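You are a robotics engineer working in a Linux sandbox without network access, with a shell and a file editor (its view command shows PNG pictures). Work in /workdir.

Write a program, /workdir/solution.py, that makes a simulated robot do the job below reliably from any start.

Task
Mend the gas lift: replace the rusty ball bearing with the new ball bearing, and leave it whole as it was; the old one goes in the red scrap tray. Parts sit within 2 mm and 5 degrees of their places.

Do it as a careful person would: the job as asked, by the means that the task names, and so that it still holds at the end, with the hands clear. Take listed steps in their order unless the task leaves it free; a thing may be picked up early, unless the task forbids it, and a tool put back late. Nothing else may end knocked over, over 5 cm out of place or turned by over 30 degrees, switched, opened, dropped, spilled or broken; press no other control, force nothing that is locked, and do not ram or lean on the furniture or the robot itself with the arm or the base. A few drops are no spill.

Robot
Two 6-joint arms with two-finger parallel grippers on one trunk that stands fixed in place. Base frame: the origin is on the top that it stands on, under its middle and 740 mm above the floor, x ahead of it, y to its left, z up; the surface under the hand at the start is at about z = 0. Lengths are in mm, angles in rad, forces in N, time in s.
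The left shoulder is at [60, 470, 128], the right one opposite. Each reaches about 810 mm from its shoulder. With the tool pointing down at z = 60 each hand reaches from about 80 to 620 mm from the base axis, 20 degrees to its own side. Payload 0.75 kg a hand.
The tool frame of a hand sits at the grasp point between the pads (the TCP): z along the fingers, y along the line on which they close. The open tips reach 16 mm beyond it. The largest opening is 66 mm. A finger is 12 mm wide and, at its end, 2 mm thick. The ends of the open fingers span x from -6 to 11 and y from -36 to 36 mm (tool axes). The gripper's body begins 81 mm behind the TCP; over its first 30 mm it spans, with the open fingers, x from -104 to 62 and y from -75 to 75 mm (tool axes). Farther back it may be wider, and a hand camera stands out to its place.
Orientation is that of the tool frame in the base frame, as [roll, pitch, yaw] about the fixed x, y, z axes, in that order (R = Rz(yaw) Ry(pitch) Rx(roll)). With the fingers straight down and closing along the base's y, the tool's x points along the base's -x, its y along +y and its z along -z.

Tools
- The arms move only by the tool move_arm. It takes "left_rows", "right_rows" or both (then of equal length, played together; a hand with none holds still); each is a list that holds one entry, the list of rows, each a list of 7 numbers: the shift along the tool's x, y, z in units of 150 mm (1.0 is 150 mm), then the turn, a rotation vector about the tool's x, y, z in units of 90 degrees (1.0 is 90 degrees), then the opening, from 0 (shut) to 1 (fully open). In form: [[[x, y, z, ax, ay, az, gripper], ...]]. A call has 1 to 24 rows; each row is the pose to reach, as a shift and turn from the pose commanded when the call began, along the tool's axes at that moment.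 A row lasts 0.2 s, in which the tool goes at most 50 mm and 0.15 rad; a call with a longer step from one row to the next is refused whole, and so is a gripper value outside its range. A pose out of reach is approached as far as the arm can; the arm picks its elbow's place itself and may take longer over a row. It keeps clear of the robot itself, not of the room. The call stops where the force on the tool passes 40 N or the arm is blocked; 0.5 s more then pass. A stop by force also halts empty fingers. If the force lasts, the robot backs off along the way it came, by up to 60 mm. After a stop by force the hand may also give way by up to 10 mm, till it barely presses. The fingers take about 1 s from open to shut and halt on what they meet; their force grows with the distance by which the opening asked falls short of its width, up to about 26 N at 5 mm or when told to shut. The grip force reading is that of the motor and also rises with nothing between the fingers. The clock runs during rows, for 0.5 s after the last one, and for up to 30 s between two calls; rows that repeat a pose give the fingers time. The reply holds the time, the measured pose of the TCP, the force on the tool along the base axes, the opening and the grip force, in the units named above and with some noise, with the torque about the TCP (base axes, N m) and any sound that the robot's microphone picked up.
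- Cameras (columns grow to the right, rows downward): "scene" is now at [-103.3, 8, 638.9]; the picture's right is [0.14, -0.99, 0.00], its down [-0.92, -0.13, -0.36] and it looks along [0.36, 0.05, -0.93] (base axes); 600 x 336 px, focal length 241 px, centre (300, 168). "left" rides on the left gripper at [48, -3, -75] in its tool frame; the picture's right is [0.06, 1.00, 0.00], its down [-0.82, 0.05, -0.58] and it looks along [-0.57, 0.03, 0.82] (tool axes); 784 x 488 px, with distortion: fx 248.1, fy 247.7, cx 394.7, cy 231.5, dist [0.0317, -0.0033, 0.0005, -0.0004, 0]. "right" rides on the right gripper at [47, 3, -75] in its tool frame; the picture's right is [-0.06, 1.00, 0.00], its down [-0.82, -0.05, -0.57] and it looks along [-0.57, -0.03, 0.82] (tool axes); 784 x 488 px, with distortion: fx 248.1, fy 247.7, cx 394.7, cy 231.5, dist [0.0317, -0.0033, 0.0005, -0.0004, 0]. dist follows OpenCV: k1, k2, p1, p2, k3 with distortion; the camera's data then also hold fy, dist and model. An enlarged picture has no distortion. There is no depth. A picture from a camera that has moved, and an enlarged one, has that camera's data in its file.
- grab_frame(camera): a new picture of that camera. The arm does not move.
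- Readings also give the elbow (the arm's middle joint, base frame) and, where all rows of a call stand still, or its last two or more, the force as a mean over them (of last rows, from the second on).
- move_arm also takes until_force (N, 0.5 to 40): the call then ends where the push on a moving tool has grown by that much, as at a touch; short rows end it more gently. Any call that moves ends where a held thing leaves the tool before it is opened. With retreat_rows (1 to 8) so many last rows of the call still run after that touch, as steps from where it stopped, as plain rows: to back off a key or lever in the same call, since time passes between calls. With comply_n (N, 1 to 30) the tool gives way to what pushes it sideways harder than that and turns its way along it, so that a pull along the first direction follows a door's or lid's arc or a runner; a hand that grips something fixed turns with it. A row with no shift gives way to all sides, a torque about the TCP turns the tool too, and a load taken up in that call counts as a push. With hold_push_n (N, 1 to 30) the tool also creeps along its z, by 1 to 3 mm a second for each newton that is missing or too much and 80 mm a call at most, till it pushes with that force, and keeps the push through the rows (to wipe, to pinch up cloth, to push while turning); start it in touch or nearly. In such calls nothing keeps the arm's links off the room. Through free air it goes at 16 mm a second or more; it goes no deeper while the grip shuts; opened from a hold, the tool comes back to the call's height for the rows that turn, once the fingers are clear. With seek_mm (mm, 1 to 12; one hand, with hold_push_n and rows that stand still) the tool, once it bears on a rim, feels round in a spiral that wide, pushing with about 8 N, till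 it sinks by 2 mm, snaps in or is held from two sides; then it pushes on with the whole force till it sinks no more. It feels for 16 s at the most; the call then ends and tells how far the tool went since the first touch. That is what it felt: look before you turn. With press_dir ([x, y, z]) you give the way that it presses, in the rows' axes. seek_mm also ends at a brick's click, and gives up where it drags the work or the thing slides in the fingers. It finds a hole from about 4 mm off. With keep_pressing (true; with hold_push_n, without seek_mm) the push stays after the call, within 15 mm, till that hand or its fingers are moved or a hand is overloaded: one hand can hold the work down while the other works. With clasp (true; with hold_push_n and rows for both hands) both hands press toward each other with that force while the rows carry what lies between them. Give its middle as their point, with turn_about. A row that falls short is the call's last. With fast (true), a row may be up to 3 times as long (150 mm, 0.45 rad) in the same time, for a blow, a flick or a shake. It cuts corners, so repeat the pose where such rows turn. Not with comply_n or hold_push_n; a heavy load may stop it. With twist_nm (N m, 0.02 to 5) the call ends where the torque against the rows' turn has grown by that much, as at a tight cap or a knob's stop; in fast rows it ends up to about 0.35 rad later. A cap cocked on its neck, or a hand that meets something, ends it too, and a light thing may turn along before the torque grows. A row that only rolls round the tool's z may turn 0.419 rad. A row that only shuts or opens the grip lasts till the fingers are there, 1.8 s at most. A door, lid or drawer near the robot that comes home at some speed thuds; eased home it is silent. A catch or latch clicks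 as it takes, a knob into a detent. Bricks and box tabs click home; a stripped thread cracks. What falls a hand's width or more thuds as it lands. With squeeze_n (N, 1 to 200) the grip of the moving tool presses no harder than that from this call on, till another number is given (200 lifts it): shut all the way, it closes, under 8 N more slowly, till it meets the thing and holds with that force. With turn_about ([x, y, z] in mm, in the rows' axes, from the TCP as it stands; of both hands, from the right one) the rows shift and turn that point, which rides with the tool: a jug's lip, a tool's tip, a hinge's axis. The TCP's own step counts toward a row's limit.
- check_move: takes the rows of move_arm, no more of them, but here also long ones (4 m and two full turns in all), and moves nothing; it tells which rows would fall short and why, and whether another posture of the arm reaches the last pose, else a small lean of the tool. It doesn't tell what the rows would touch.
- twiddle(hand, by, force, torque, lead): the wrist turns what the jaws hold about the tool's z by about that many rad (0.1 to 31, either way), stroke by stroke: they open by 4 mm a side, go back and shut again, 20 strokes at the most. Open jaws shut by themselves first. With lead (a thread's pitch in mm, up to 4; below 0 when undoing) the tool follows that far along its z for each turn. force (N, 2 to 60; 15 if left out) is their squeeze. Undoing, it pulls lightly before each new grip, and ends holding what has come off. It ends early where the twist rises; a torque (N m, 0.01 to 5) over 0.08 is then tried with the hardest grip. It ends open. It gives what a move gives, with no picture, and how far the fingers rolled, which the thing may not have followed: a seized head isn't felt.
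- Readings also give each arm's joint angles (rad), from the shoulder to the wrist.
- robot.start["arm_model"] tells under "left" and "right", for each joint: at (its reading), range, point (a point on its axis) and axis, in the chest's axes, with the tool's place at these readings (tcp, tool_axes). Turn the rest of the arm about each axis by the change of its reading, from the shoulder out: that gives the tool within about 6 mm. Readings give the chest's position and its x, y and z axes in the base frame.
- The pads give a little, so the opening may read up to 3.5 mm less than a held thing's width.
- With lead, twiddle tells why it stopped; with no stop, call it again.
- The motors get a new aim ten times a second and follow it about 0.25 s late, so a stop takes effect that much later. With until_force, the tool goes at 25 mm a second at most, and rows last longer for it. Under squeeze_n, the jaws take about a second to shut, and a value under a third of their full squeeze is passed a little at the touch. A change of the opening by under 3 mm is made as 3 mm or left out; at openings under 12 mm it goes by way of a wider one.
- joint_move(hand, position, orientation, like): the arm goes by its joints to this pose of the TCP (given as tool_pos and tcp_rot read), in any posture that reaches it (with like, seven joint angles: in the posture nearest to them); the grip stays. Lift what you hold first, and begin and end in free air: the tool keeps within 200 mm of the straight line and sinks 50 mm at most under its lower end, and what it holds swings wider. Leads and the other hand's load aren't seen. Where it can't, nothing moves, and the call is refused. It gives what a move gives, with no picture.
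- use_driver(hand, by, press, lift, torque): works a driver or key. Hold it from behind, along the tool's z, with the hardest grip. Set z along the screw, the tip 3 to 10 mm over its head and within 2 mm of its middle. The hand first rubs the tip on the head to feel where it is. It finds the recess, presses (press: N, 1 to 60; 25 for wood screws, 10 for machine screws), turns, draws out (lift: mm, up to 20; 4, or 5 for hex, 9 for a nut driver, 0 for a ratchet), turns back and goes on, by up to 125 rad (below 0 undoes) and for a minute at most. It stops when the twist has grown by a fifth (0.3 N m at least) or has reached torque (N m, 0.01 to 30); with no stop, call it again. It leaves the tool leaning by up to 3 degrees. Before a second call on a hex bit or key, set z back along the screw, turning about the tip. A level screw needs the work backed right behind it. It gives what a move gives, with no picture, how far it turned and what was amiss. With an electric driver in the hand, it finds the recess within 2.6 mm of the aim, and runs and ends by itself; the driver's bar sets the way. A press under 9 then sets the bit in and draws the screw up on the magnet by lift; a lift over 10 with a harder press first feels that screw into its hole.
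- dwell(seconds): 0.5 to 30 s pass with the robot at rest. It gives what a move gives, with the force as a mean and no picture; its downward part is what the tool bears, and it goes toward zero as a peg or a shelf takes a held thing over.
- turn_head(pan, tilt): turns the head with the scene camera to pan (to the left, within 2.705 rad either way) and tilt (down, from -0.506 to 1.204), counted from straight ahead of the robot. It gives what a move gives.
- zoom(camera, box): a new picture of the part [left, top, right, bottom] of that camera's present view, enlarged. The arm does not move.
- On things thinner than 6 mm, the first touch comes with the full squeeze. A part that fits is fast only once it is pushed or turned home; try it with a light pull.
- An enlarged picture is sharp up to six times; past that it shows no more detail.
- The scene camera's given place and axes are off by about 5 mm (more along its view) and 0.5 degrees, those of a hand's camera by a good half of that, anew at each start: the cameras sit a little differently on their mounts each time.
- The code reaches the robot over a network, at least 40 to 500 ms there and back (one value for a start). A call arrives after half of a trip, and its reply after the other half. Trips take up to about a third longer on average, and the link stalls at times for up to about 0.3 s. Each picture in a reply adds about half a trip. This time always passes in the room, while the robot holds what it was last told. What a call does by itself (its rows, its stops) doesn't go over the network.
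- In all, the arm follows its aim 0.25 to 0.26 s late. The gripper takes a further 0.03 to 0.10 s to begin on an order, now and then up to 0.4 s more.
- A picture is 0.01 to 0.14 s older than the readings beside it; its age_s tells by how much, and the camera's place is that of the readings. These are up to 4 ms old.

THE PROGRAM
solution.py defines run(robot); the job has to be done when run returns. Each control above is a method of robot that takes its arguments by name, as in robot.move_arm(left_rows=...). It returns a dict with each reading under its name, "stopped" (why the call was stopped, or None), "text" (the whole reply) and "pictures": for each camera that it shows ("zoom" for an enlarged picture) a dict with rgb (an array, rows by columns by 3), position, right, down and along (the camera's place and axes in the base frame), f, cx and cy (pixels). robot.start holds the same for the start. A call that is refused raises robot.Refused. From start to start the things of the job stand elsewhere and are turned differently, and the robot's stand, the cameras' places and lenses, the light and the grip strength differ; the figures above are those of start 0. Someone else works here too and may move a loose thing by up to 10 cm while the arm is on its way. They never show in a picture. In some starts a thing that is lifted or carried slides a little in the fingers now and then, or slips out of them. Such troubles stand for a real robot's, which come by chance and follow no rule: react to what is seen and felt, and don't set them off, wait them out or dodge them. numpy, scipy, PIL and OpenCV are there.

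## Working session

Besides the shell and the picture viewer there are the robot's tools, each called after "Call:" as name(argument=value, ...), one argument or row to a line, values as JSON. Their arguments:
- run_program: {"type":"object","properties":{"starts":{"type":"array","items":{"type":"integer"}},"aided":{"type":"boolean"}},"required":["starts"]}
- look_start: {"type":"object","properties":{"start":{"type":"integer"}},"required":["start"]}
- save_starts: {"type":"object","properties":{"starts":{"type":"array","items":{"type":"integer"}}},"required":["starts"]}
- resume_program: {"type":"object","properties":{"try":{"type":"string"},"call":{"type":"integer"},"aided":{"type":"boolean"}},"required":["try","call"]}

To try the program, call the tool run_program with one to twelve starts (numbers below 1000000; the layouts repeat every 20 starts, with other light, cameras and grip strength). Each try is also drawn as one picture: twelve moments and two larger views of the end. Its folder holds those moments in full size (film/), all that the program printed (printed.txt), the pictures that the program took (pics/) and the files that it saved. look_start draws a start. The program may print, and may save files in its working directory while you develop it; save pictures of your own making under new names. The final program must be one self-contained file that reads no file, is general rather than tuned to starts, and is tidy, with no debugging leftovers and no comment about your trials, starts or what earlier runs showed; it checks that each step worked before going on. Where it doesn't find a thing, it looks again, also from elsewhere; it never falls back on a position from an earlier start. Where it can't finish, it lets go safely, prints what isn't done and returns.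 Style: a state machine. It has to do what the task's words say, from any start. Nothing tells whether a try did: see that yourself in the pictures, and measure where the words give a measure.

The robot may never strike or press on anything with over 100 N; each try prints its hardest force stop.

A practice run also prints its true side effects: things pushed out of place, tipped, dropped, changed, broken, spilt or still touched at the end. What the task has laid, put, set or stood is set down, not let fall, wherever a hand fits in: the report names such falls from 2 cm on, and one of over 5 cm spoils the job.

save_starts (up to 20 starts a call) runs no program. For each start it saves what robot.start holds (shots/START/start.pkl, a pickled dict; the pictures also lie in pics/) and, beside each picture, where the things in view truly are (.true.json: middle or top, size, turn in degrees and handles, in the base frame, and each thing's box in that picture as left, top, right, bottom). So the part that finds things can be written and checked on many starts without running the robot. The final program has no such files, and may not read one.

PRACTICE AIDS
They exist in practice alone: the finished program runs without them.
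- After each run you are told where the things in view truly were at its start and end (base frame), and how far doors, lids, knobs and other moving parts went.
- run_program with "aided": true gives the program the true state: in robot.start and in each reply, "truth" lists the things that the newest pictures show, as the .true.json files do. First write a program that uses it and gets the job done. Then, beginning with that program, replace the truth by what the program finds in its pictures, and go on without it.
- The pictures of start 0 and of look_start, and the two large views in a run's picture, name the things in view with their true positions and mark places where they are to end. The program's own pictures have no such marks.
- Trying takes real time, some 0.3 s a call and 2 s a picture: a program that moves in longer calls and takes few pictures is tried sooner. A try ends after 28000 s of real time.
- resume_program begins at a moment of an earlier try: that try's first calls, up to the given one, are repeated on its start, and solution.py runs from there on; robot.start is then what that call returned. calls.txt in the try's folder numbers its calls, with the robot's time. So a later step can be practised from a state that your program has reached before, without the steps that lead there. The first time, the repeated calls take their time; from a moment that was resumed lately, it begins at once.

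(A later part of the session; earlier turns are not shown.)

View /workdir/m.png

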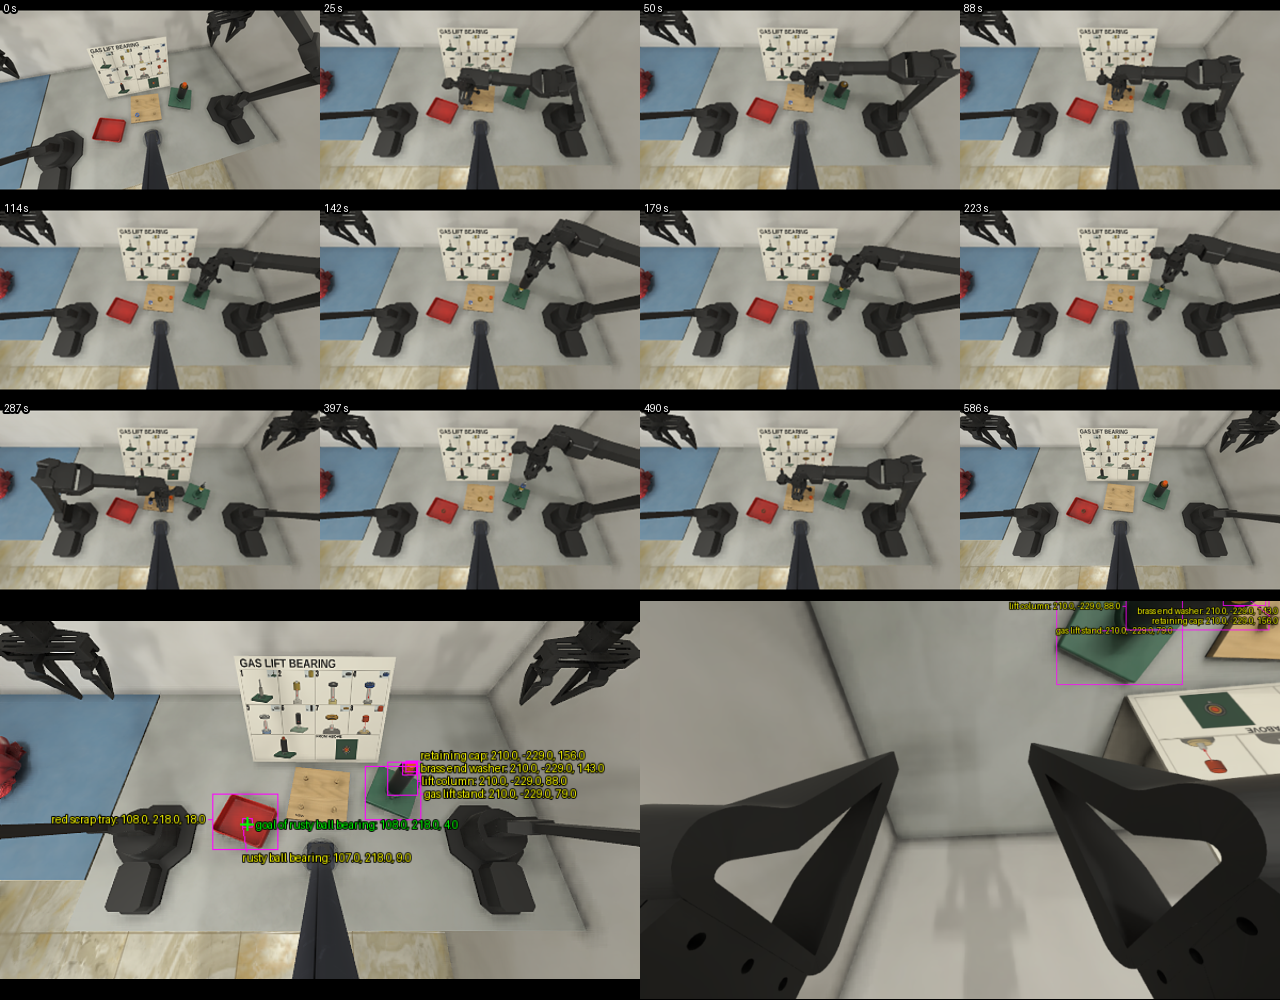

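Call:
run_program(
  starts=[76,77,78,79,80,81,82,83,84,85,90,94],
)

```text
start 76: the program ran to its end; ended at 453 s after 450 calls; force stops 0; side effects: none; picture: runs/046_start76/film.png
truly, at the start (base frame, mm): gas lift stand middle [177.0, -227.0, 79.0], turned -54.0 degrees; new ball bearing middle [141.0, 54.0, 27.0], turned -78.0 degrees; lift column middle [177.0, -227.0, 88.0], turned -54.0 degrees; brass end washer middle [177.0, -227.0, 143.0], turned -54.0 degrees; retaining cap middle [177.0, -227.0, 156.0], turned -54.0 degrees; scrap tray top [138.0, 223.0, 4.0], turned -77.0 degrees; red scrap tray middle [138.0, 223.0, 18.0], turned -77.0 degrees
truly, at the end (base frame, mm): gas lift stand middle [177.0, -227.0, 79.0], turned -54.0 degrees; lift column middle [176.0, -227.0, 88.0], turned -57.0 degrees; brass end washer middle [176.0, -227.0, 143.0], turned -57.0 degrees; retaining cap middle [177.0, -227.0, 156.0], turned -55.0 degrees; rusty ball bearing middle [138.0, 222.0, 9.0], turned -49.0 degrees; scrap tray top [138.0, 223.0, 4.0], turned -77.0 degrees; red scrap tray middle [138.0, 223.0, 18.0], turned -77.0 degrees
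Done: the new bearing is in, the gas lift is whole, the rusty one is in the tray.

start 77: the program ran to its end; ended at 642 s after 501 calls; force stops 0; side effects: none; picture: runs/046_start77/film.png
truly, at the start (base frame, mm): gas lift stand middle [261.0, -303.0, 79.0], turned -108.0 degrees; new ball bearing middle [199.0, -40.0, 27.0], turned -94.0 degrees; lift column middle [261.0, -303.0, 88.0], turned -108.0 degrees; brass end washer middle [261.0, -303.0, 143.0], turned -108.0 degrees; retaining cap middle [261.0, -303.0, 156.0], turned -108.0 degrees; scrap tray top [198.0, 121.0, 4.0], turned -88.0 degrees; gas lift leaflet middle [474.0, -115.0, 133.0], turned -89.0 degrees
truly, at the end (base frame, mm): gas lift stand middle [261.0, -303.0, 79.0], turned -108.0 degrees; lift column middle [261.0, -302.0, 88.0], turned -114.0 degrees; brass end washer middle [260.0, -303.0, 143.0], turned -114.0 degrees; retaining cap middle [261.0, -303.0, 156.0], turned -111.0 degrees; rusty ball bearing middle [199.0, 126.0, 9.0], turned -60.0 degrees; scrap tray top [198.0, 121.0, 4.0], turned -88.0 degrees
Trouble in SET_DOWN: the column does not go down the rod
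Done: the new bearing is in, the gas lift is whole, the rusty one is in the tray.

start 78: the program ran to its end; ended at 422 s after 450 calls; force stops 0; side effects: none; picture: runs/046_start78/film.png
truly, at the start (base frame, mm): gas lift stand middle [129.0, -306.0, 79.0], turned -86.0 degrees; new ball bearing middle [156.0, -14.0, 27.0], turned -100.0 degrees; lift column middle [129.0, -306.0, 88.0], turned -86.0 degrees; brass end washer middle [129.0, -306.0, 143.0], turned -86.0 degrees; retaining cap middle [129.0, -306.0, 156.0], turned -86.0 degrees; scrap tray top [185.0, 183.0, 4.0], turned -110.0 degrees; gas lift leaflet middle [422.0, -78.0, 133.0], turned -88.0 degrees; bearing board middle [196.0, -72.0, 14.0], turned -100.0 degrees; red scrap tray middle [185.0, 183.0, 18.0], turned -110.0 degrees
truly, at the end (base frame, mm): gas lift stand middle [129.0, -306.0, 79.0], turned -86.0 degrees; lift column middle [129.0, -306.0, 88.0], turned -81.0 degrees; brass end washer middle [129.0, -307.0, 143.0], turned -82.0 degrees; retaining cap middle [129.0, -306.0, 156.0], turned -84.0 degrees; rusty ball bearing middle [184.0, 186.0, 9.0], turned -67.0 degrees; scrap tray top [186.0, 183.0, 4.0], turned -110.0 degrees; red scrap tray middle [186.0, 183.0, 18.0], turned -110.0 degrees
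Done: the new bearing is in, the gas lift is whole, the rusty one is in the tray.

start 79: the program ran to its end; ended at 483 s after 438 calls; force stops 0; side effects: none; picture: runs/046_start79/film.png
truly, at the start (base frame, mm): gas lift stand middle [223.0, -271.0, 79.0], turned -95.0 degrees; new ball bearing middle [217.0, 43.0, 27.0], turned -102.0 degrees; lift column middle [223.0, -271.0, 88.0], turned -95.0 degrees; brass end washer middle [223.0, -271.0, 143.0], turned -95.0 degrees; retaining cap middle [223.0, -271.0, 156.0], turned -95.0 degrees; scrap tray top [220.0, 222.0, 4.0], turned -73.0 degrees; red scrap tray middle [220.0, 222.0, 18.0], turned -73.0 degrees
truly, at the end (base frame, mm): gas lift stand middle [223.0, -271.0, 79.0], turned -95.0 degrees; new ball bearing middle [222.0, -271.0, 127.0], turned -129.0 degrees; lift column middle [223.0, -271.0, 88.0], turned -99.0 degrees; brass end washer middle [222.0, -271.0, 143.0], turned -97.0 degrees; retaining cap middle [223.0, -271.0, 156.0], turned -97.0 degrees; rusty ball bearing middle [223.0, 219.0, 9.0], turned -52.0 degrees; scrap tray top [222.0, 219.0, 4.0], turned -73.0 degrees; red scrap tray middle [222.0, 219.0, 18.0], turned -73.0 degrees
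Done: the new bearing is in, the gas lift is whole, the rusty one is in the tray.

start 80: the program ran to its end; ended at 509 s after 471 calls; force stops 0; side effects: none; picture: runs/046_start80/film.png
truly, at the start (base frame, mm): gas lift stand middle [18.0, -154.0, 79.0], turned -79.0 degrees; new ball bearing middle [98.0, 134.0, 27.0], turned -90.0 degrees; lift column middle [18.0, -154.0, 88.0], turned -79.0 degrees; brass end washer middle [18.0, -154.0, 143.0], turned -79.0 degrees; retaining cap middle [18.0, -154.0, 156.0], turned -79.0 degrees; scrap tray top [128.0, 281.0, 4.0], turned -87.0 degrees; red scrap tray middle [128.0, 281.0, 18.0], turned -87.0 degrees; gas lift leaflet middle [363.0, 35.0, 133.0], turned -88.0 degrees
truly, at the end (base frame, mm): gas lift stand middle [18.0, -154.0, 79.0], turned -79.0 degrees; lift column middle [18.0, -153.0, 88.0], turned -82.0 degrees; brass end washer middle [18.0, -154.0, 143.0], turned -81.0 degrees; retaining cap middle [18.0, -154.0, 156.0], turned -82.0 degrees; rusty ball bearing middle [126.0, 281.0, 9.0], turned -117.0 degrees; scrap tray top [126.0, 280.0, 4.0], turned -87.0 degrees; red scrap tray middle [126.0, 280.0, 18.0], turned -87.0 degrees
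Done: the new bearing is in, the gas lift is whole, the rusty one is in the tray.

start 81: the program ran to its end; ended at 575 s after 481 calls; force stops 0; side effects: none; picture: runs/046_start81/film.png
truly, at the start (base frame, mm): gas lift stand middle [204.0, -152.0, 79.0], turned -124.0 degrees; new ball bearing middle [204.0, 125.0, 27.0], turned -89.0 degrees; lift column middle [204.0, -152.0, 88.0], turned -124.0 degrees; brass end washer middle [204.0, -152.0, 143.0], turned -124.0 degrees; retaining cap middle [204.0, -152.0, 156.0], turned -124.0 degrees; scrap tray top [236.0, 268.0, 4.0], turned -87.0 degrees; gas lift leaflet middle [473.0, 53.0, 133.0], turned -94.0 degrees; red scrap tray middle [236.0, 268.0, 18.0], turned -87.0 degrees; bearing board middle [255.0, 76.0, 14.0], turned -89.0 degrees
truly, at the end (base frame, mm): gas lift stand middle [204.0, -152.0, 79.0], turned -124.0 degrees; new ball bearing middle [204.0, -152.0, 127.0], turned -102.0 degrees; lift column middle [204.0, -151.0, 88.0], turned -118.0 degrees; brass end washer middle [204.0, -152.0, 143.0], turned -123.0 degrees; retaining cap middle [204.0, -152.0, 156.0], turned -117.0 degrees; rusty ball bearing middle [235.0, 270.0, 9.0], turned -108.0 degrees; scrap tray top [236.0, 267.0, 4.0], turned -87.0 degrees; red scrap tray middle [236.0, 267.0, 18.0], turned -87.0 degrees
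Trouble in LIFT: the column slipped out of the fingers
Done: the new bearing is in, the gas lift is whole, the rusty one is in the tray.

start 82: the program ran to its end; ended at 544 s after 462 calls; force stops 0; side effects: none; picture: runs/046_start82/film.png
truly, at the start (base frame, mm): gas lift stand middle [104.0, -193.0, 79.0], turned -129.0 degrees; new ball bearing middle [152.0, 75.0, 27.0], turned -92.0 degrees; lift column middle [104.0, -193.0, 88.0], turned -129.0 degrees; brass end washer middle [104.0, -193.0, 143.0], turned -129.0 degrees; retaining cap middle [104.0, -193.0, 156.0], turned -129.0 degrees; scrap tray top [180.0, 228.0, 4.0], turned -96.0 degrees; red scrap tray middle [180.0, 228.0, 18.0], turned -96.0 degrees; gas lift leaflet middle [415.0, -28.0, 133.0], turned -88.0 degrees
truly, at the end (base frame, mm): gas lift stand middle [104.0, -193.0, 79.0], turned -129.0 degrees; lift column middle [104.0, -194.0, 88.0], turned -131.0 degrees; brass end washer middle [104.0, -194.0, 143.0], turned -131.0 degrees; retaining cap middle [104.0, -193.0, 156.0], turned -130.0 degrees; rusty ball bearing middle [180.0, 228.0, 9.0], turned -111.0 degrees; scrap tray top [180.0, 228.0, 4.0], turned -96.0 degrees; red scrap tray middle [180.0, 228.0, 18.0], turned -96.0 degrees
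Trouble in LIFT: the bright washer slipped out of the fingers
Done: the new bearing is in, the gas lift is whole, the rusty one is in the tray.

start 83: the program ran to its end; ended at 428 s after 439 calls; force stops 0; side effects: none; picture: runs/046_start83/film.png
truly, at the start (base frame, mm): gas lift stand middle [108.0, -266.0, 79.0], turned -79.0 degrees; new ball bearing middle [155.0, 64.0, 27.0], turned -90.0 degrees; lift column middle [108.0, -266.0, 88.0], turned -79.0 degrees; brass end washer middle [108.0, -266.0, 143.0], turned -79.0 degrees; retaining cap middle [108.0, -266.0, 156.0], turned -79.0 degrees; scrap tray top [159.0, 233.0, 4.0], turned -75.0 degrees; red scrap tray middle [159.0, 233.0, 18.0], turned -75.0 degrees
truly, at the end (base frame, mm): gas lift stand middle [108.0, -266.0, 79.0], turned -79.0 degrees; lift column middle [108.0, -265.0, 88.0], turned -75.0 degrees; brass end washer middle [108.0, -266.0, 143.0], turned -74.0 degrees; retaining cap middle [108.0, -266.0, 156.0], turned -80.0 degrees; rusty ball bearing middle [162.0, 233.0, 9.0], turned -61.0 degrees; scrap tray top [159.0, 233.0, 4.0], turned -75.0 degrees; red scrap tray middle [159.0, 233.0, 18.0], turned -75.0 degrees
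Done: the new bearing is in, the gas lift is whole, the rusty one is in the tray.

start 84: the program ran to its end; ended at 604 s after 468 calls; force stops 0; side effects: none; picture: runs/046_start84/film.png
truly, at the start (base frame, mm): gas lift stand middle [267.0, -285.0, 79.0], turned -111.0 degrees; new ball bearing middle [191.0, 12.0, 27.0], turned -83.0 degrees; lift column middle [267.0, -285.0, 88.0], turned -111.0 degrees; brass end washer middle [267.0, -285.0, 143.0], turned -111.0 degrees; retaining cap middle [267.0, -285.0, 156.0], turned -111.0 degrees; scrap tray top [227.0, 173.0, 4.0], turned -88.0 degrees; red scrap tray middle [227.0, 173.0, 18.0], turned -88.0 degrees
truly, at the end (base frame, mm): gas lift stand middle [267.0, -285.0, 79.0], turned -111.0 degrees; new ball bearing middle [267.0, -285.0, 127.0], turned -117.0 degrees; lift column middle [267.0, -285.0, 88.0], turned -110.0 degrees; brass end washer middle [266.0, -285.0, 143.0], turned 151.0 degrees; retaining cap middle [267.0, -285.0, 156.0], turned -111.0 degrees; rusty ball bearing middle [226.0, 174.0, 9.0], turned -70.0 degrees; scrap tray top [227.0, 172.0, 4.0], turned -88.0 degrees; red scrap tray middle [227.0, 172.0, 18.0], turned -88.0 degrees
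Trouble in CARRY: the brass washer slipped out of the fingers
Done: the new bearing is in, the gas lift is whole, the rusty one is in the tray.

start 85: the program ran to its end; ended at 522 s after 457 calls; force stops 0; side effects: none; picture: runs/046_start85/film.png
truly, at the start (base frame, mm): gas lift stand middle [162.0, -215.0, 79.0], turned -91.0 degrees; new ball bearing middle [148.0, 26.0, 27.0], turned -90.0 degrees; lift column middle [162.0, -215.0, 88.0], turned -91.0 degrees; brass end washer middle [162.0, -215.0, 143.0], turned -91.0 degrees; retaining cap middle [162.0, -215.0, 156.0], turned -91.0 degrees; scrap tray top [109.0, 229.0, 4.0], turned -63.0 degrees; red scrap tray middle [109.0, 229.0, 18.0], turned -63.0 degrees; gas lift leaflet middle [414.0, -45.0, 133.0], turned -90.0 degrees
truly, at the end (base frame, mm): gas lift stand middle [162.0, -215.0, 79.0], turned -91.0 degrees; lift column middle [163.0, -215.0, 88.0], turned -81.0 degrees; brass end washer middle [162.0, -215.0, 143.0], turned -91.0 degrees; retaining cap middle [162.0, -215.0, 156.0], turned -90.0 degrees; rusty ball bearing middle [111.0, 228.0, 9.0], turned -75.0 degrees; scrap tray top [109.0, 229.0, 4.0], turned -63.0 degrees; red scrap tray middle [109.0, 229.0, 18.0], turned -63.0 degrees
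Trouble in LIFT: the brass washer slipped out of the fingers
Done: the new bearing is in, the gas lift is whole, the rusty one is in the tray.

start 90: the program ran to its end; ended at 513 s after 489 calls; force stops 0; side effects: none; picture: runs/046_start90/film.png
truly, at the start (base frame, mm): gas lift stand middle [124.0, -214.0, 79.0], turned -54.0 degrees; new ball bearing middle [143.0, 125.0, 27.0], turned -88.0 degrees; lift column middle [124.0, -214.0, 88.0], turned -54.0 degrees; brass end washer middle [124.0, -214.0, 143.0], turned -54.0 degrees; retaining cap middle [124.0, -214.0, 156.0], turned -54.0 degrees; scrap tray top [167.0, 276.0, 4.0], turned -93.0 degrees; red scrap tray middle [167.0, 276.0, 18.0], turned -93.0 degrees
truly, at the end (base frame, mm): gas lift stand middle [124.0, -214.0, 79.0], turned -54.0 degrees; lift column middle [124.0, -213.0, 88.0], turned -54.0 degrees; brass end washer middle [123.0, -214.0, 143.0], turned -54.0 degrees; retaining cap middle [124.0, -214.0, 156.0], turned -53.0 degrees; rusty ball bearing middle [167.0, 277.0, 9.0], turned 11.0 degrees; scrap tray top [167.0, 276.0, 4.0], turned -93.0 degrees; red scrap tray middle [167.0, 276.0, 18.0], turned -93.0 degrees
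Done: the new bearing is in, the gas lift is whole, the rusty one is in the tray.

start 94: the program ran to its end; ended at 581 s after 494 calls; force stops 0; side effects: none; picture: runs/046_start94/film.png
truly, at the start (base frame, mm): gas lift stand middle [210.0, -229.0, 79.0], turned -115.0 degrees; new ball bearing middle [155.0, 58.0, 27.0], turned -97.0 degrees; lift column middle [210.0, -229.0, 88.0], turned -115.0 degrees; brass end washer middle [210.0, -229.0, 143.0], turned -115.0 degrees; retaining cap middle [210.0, -229.0, 156.0], turned -115.0 degrees; scrap tray top [108.0, 219.0, 4.0], turned -110.0 degrees; red scrap tray middle [108.0, 219.0, 18.0], turned -110.0 degrees
truly, at the end (base frame, mm): gas lift stand middle [210.0, -229.0, 79.0], turned -115.0 degrees; lift column middle [210.0, -229.0, 88.0], turned -118.0 degrees; brass end washer middle [210.0, -229.0, 143.0], turned 26.0 degrees; retaining cap middle [210.0, -229.0, 156.0], turned -116.0 degrees; rusty ball bearing middle [108.0, 219.0, 9.0], turned -85.0 degrees; scrap tray top [108.0, 218.0, 4.0], turned -110.0 degrees; red scrap tray middle [108.0, 218.0, 18.0], turned -110.0 degrees
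Trouble in CARRY: the brass washer slipped out of the fingers
Trouble in CARRY: the brass washer slipped out of the fingers
Done: the new bearing is in, the gas lift is whole, the rusty one is in the tray.
```

```bash
cd /workdir && python3 - <<'EOF'
from PIL import Image, ImageDraw
import glob
S=[76,77,78,79,80,81,82,83,84,85,90,94]
W,H=480,260
m=Image.new('RGB',(W*4,H*3))
for i,s in enumerate(S):
    f=sorted(glob.glob(f'runs/046_start{s}/film/*.png'))[-1]
    a=Image.open(f).convert('RGB'); w,h=a.size
    a=a.crop((int(w*.24),int(h*.30),int(w*.76),int(h*.75))).resize((W,H),Image.LANCZOS)
    ImageDraw.Draw(a).text((4,4),str(s),fill=(255,255,0))
    m.paste(a,(i%4*W,i//4*H))
m.save('m.png')
EOF
cat src/*.py | cmp - solution.py && echo same; cmp solution.py runs/046_start76/solution.py && echo ran; cat runs/046_start*/printed.txt | sort | uniq -c
```

```text
same
ran
     12 Done: the new bearing is in, the gas lift is whole, the rusty one is in the tray.
      3 Trouble in CARRY: the brass washer slipped out of the fingers
      1 Trouble in LIFT: the brass washer slipped out of the fingers
      1 Trouble in LIFT: the bright washer slipped out of the fingers
      1 Trouble in LIFT: the column slipped out of the fingers
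      1 Trouble in SET_DOWN: the column does not go down the rod
```

View /workdir/m.png

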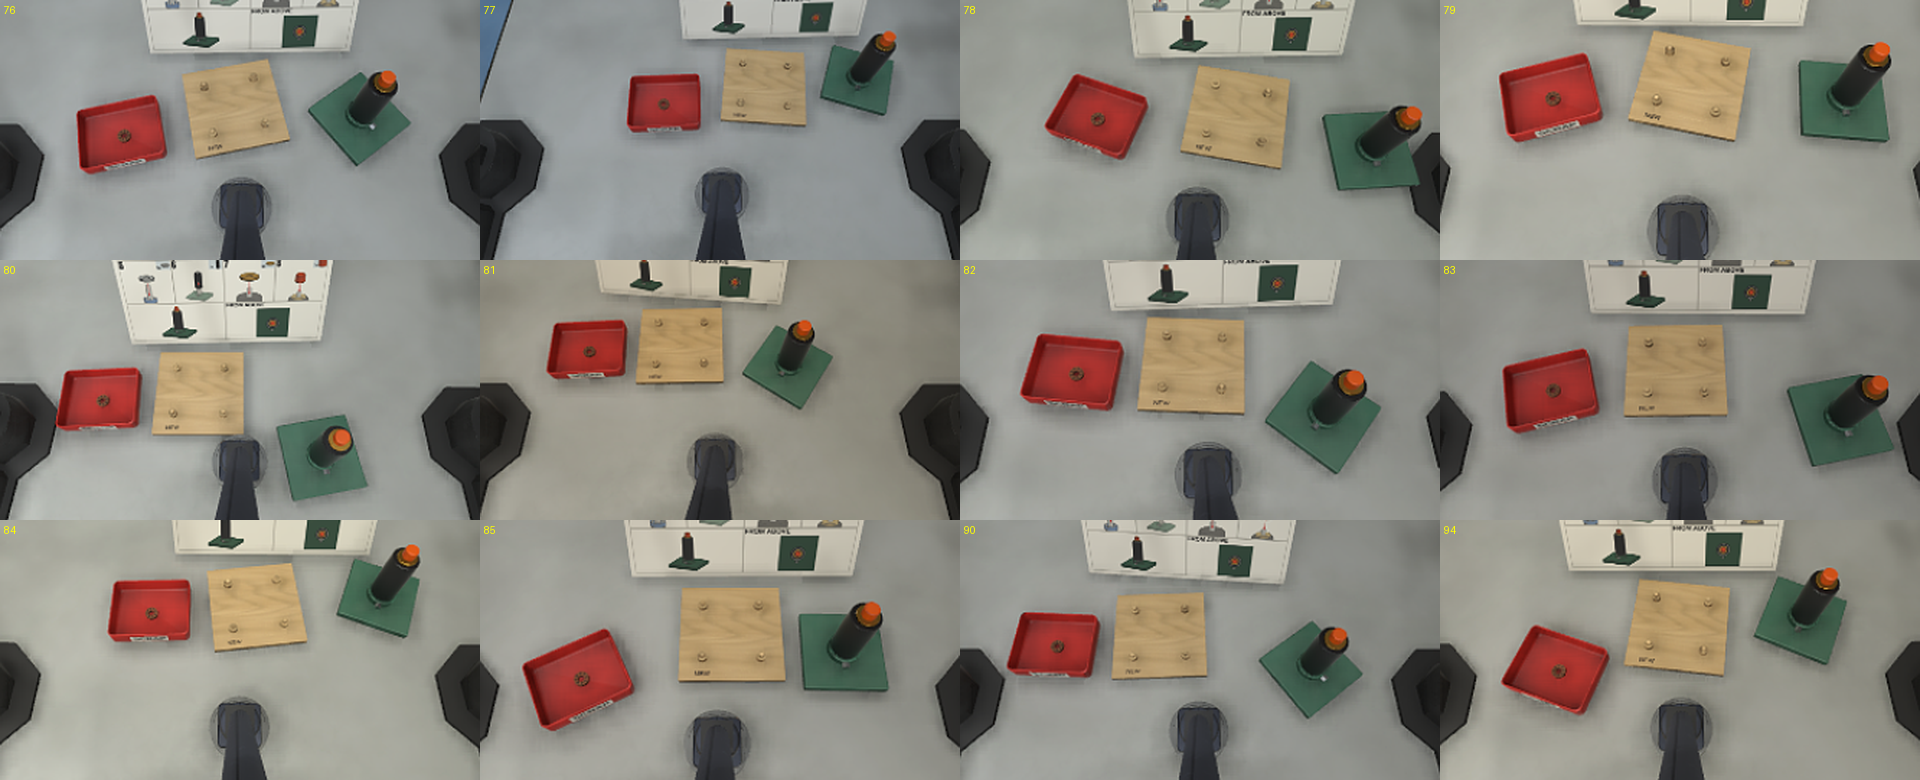

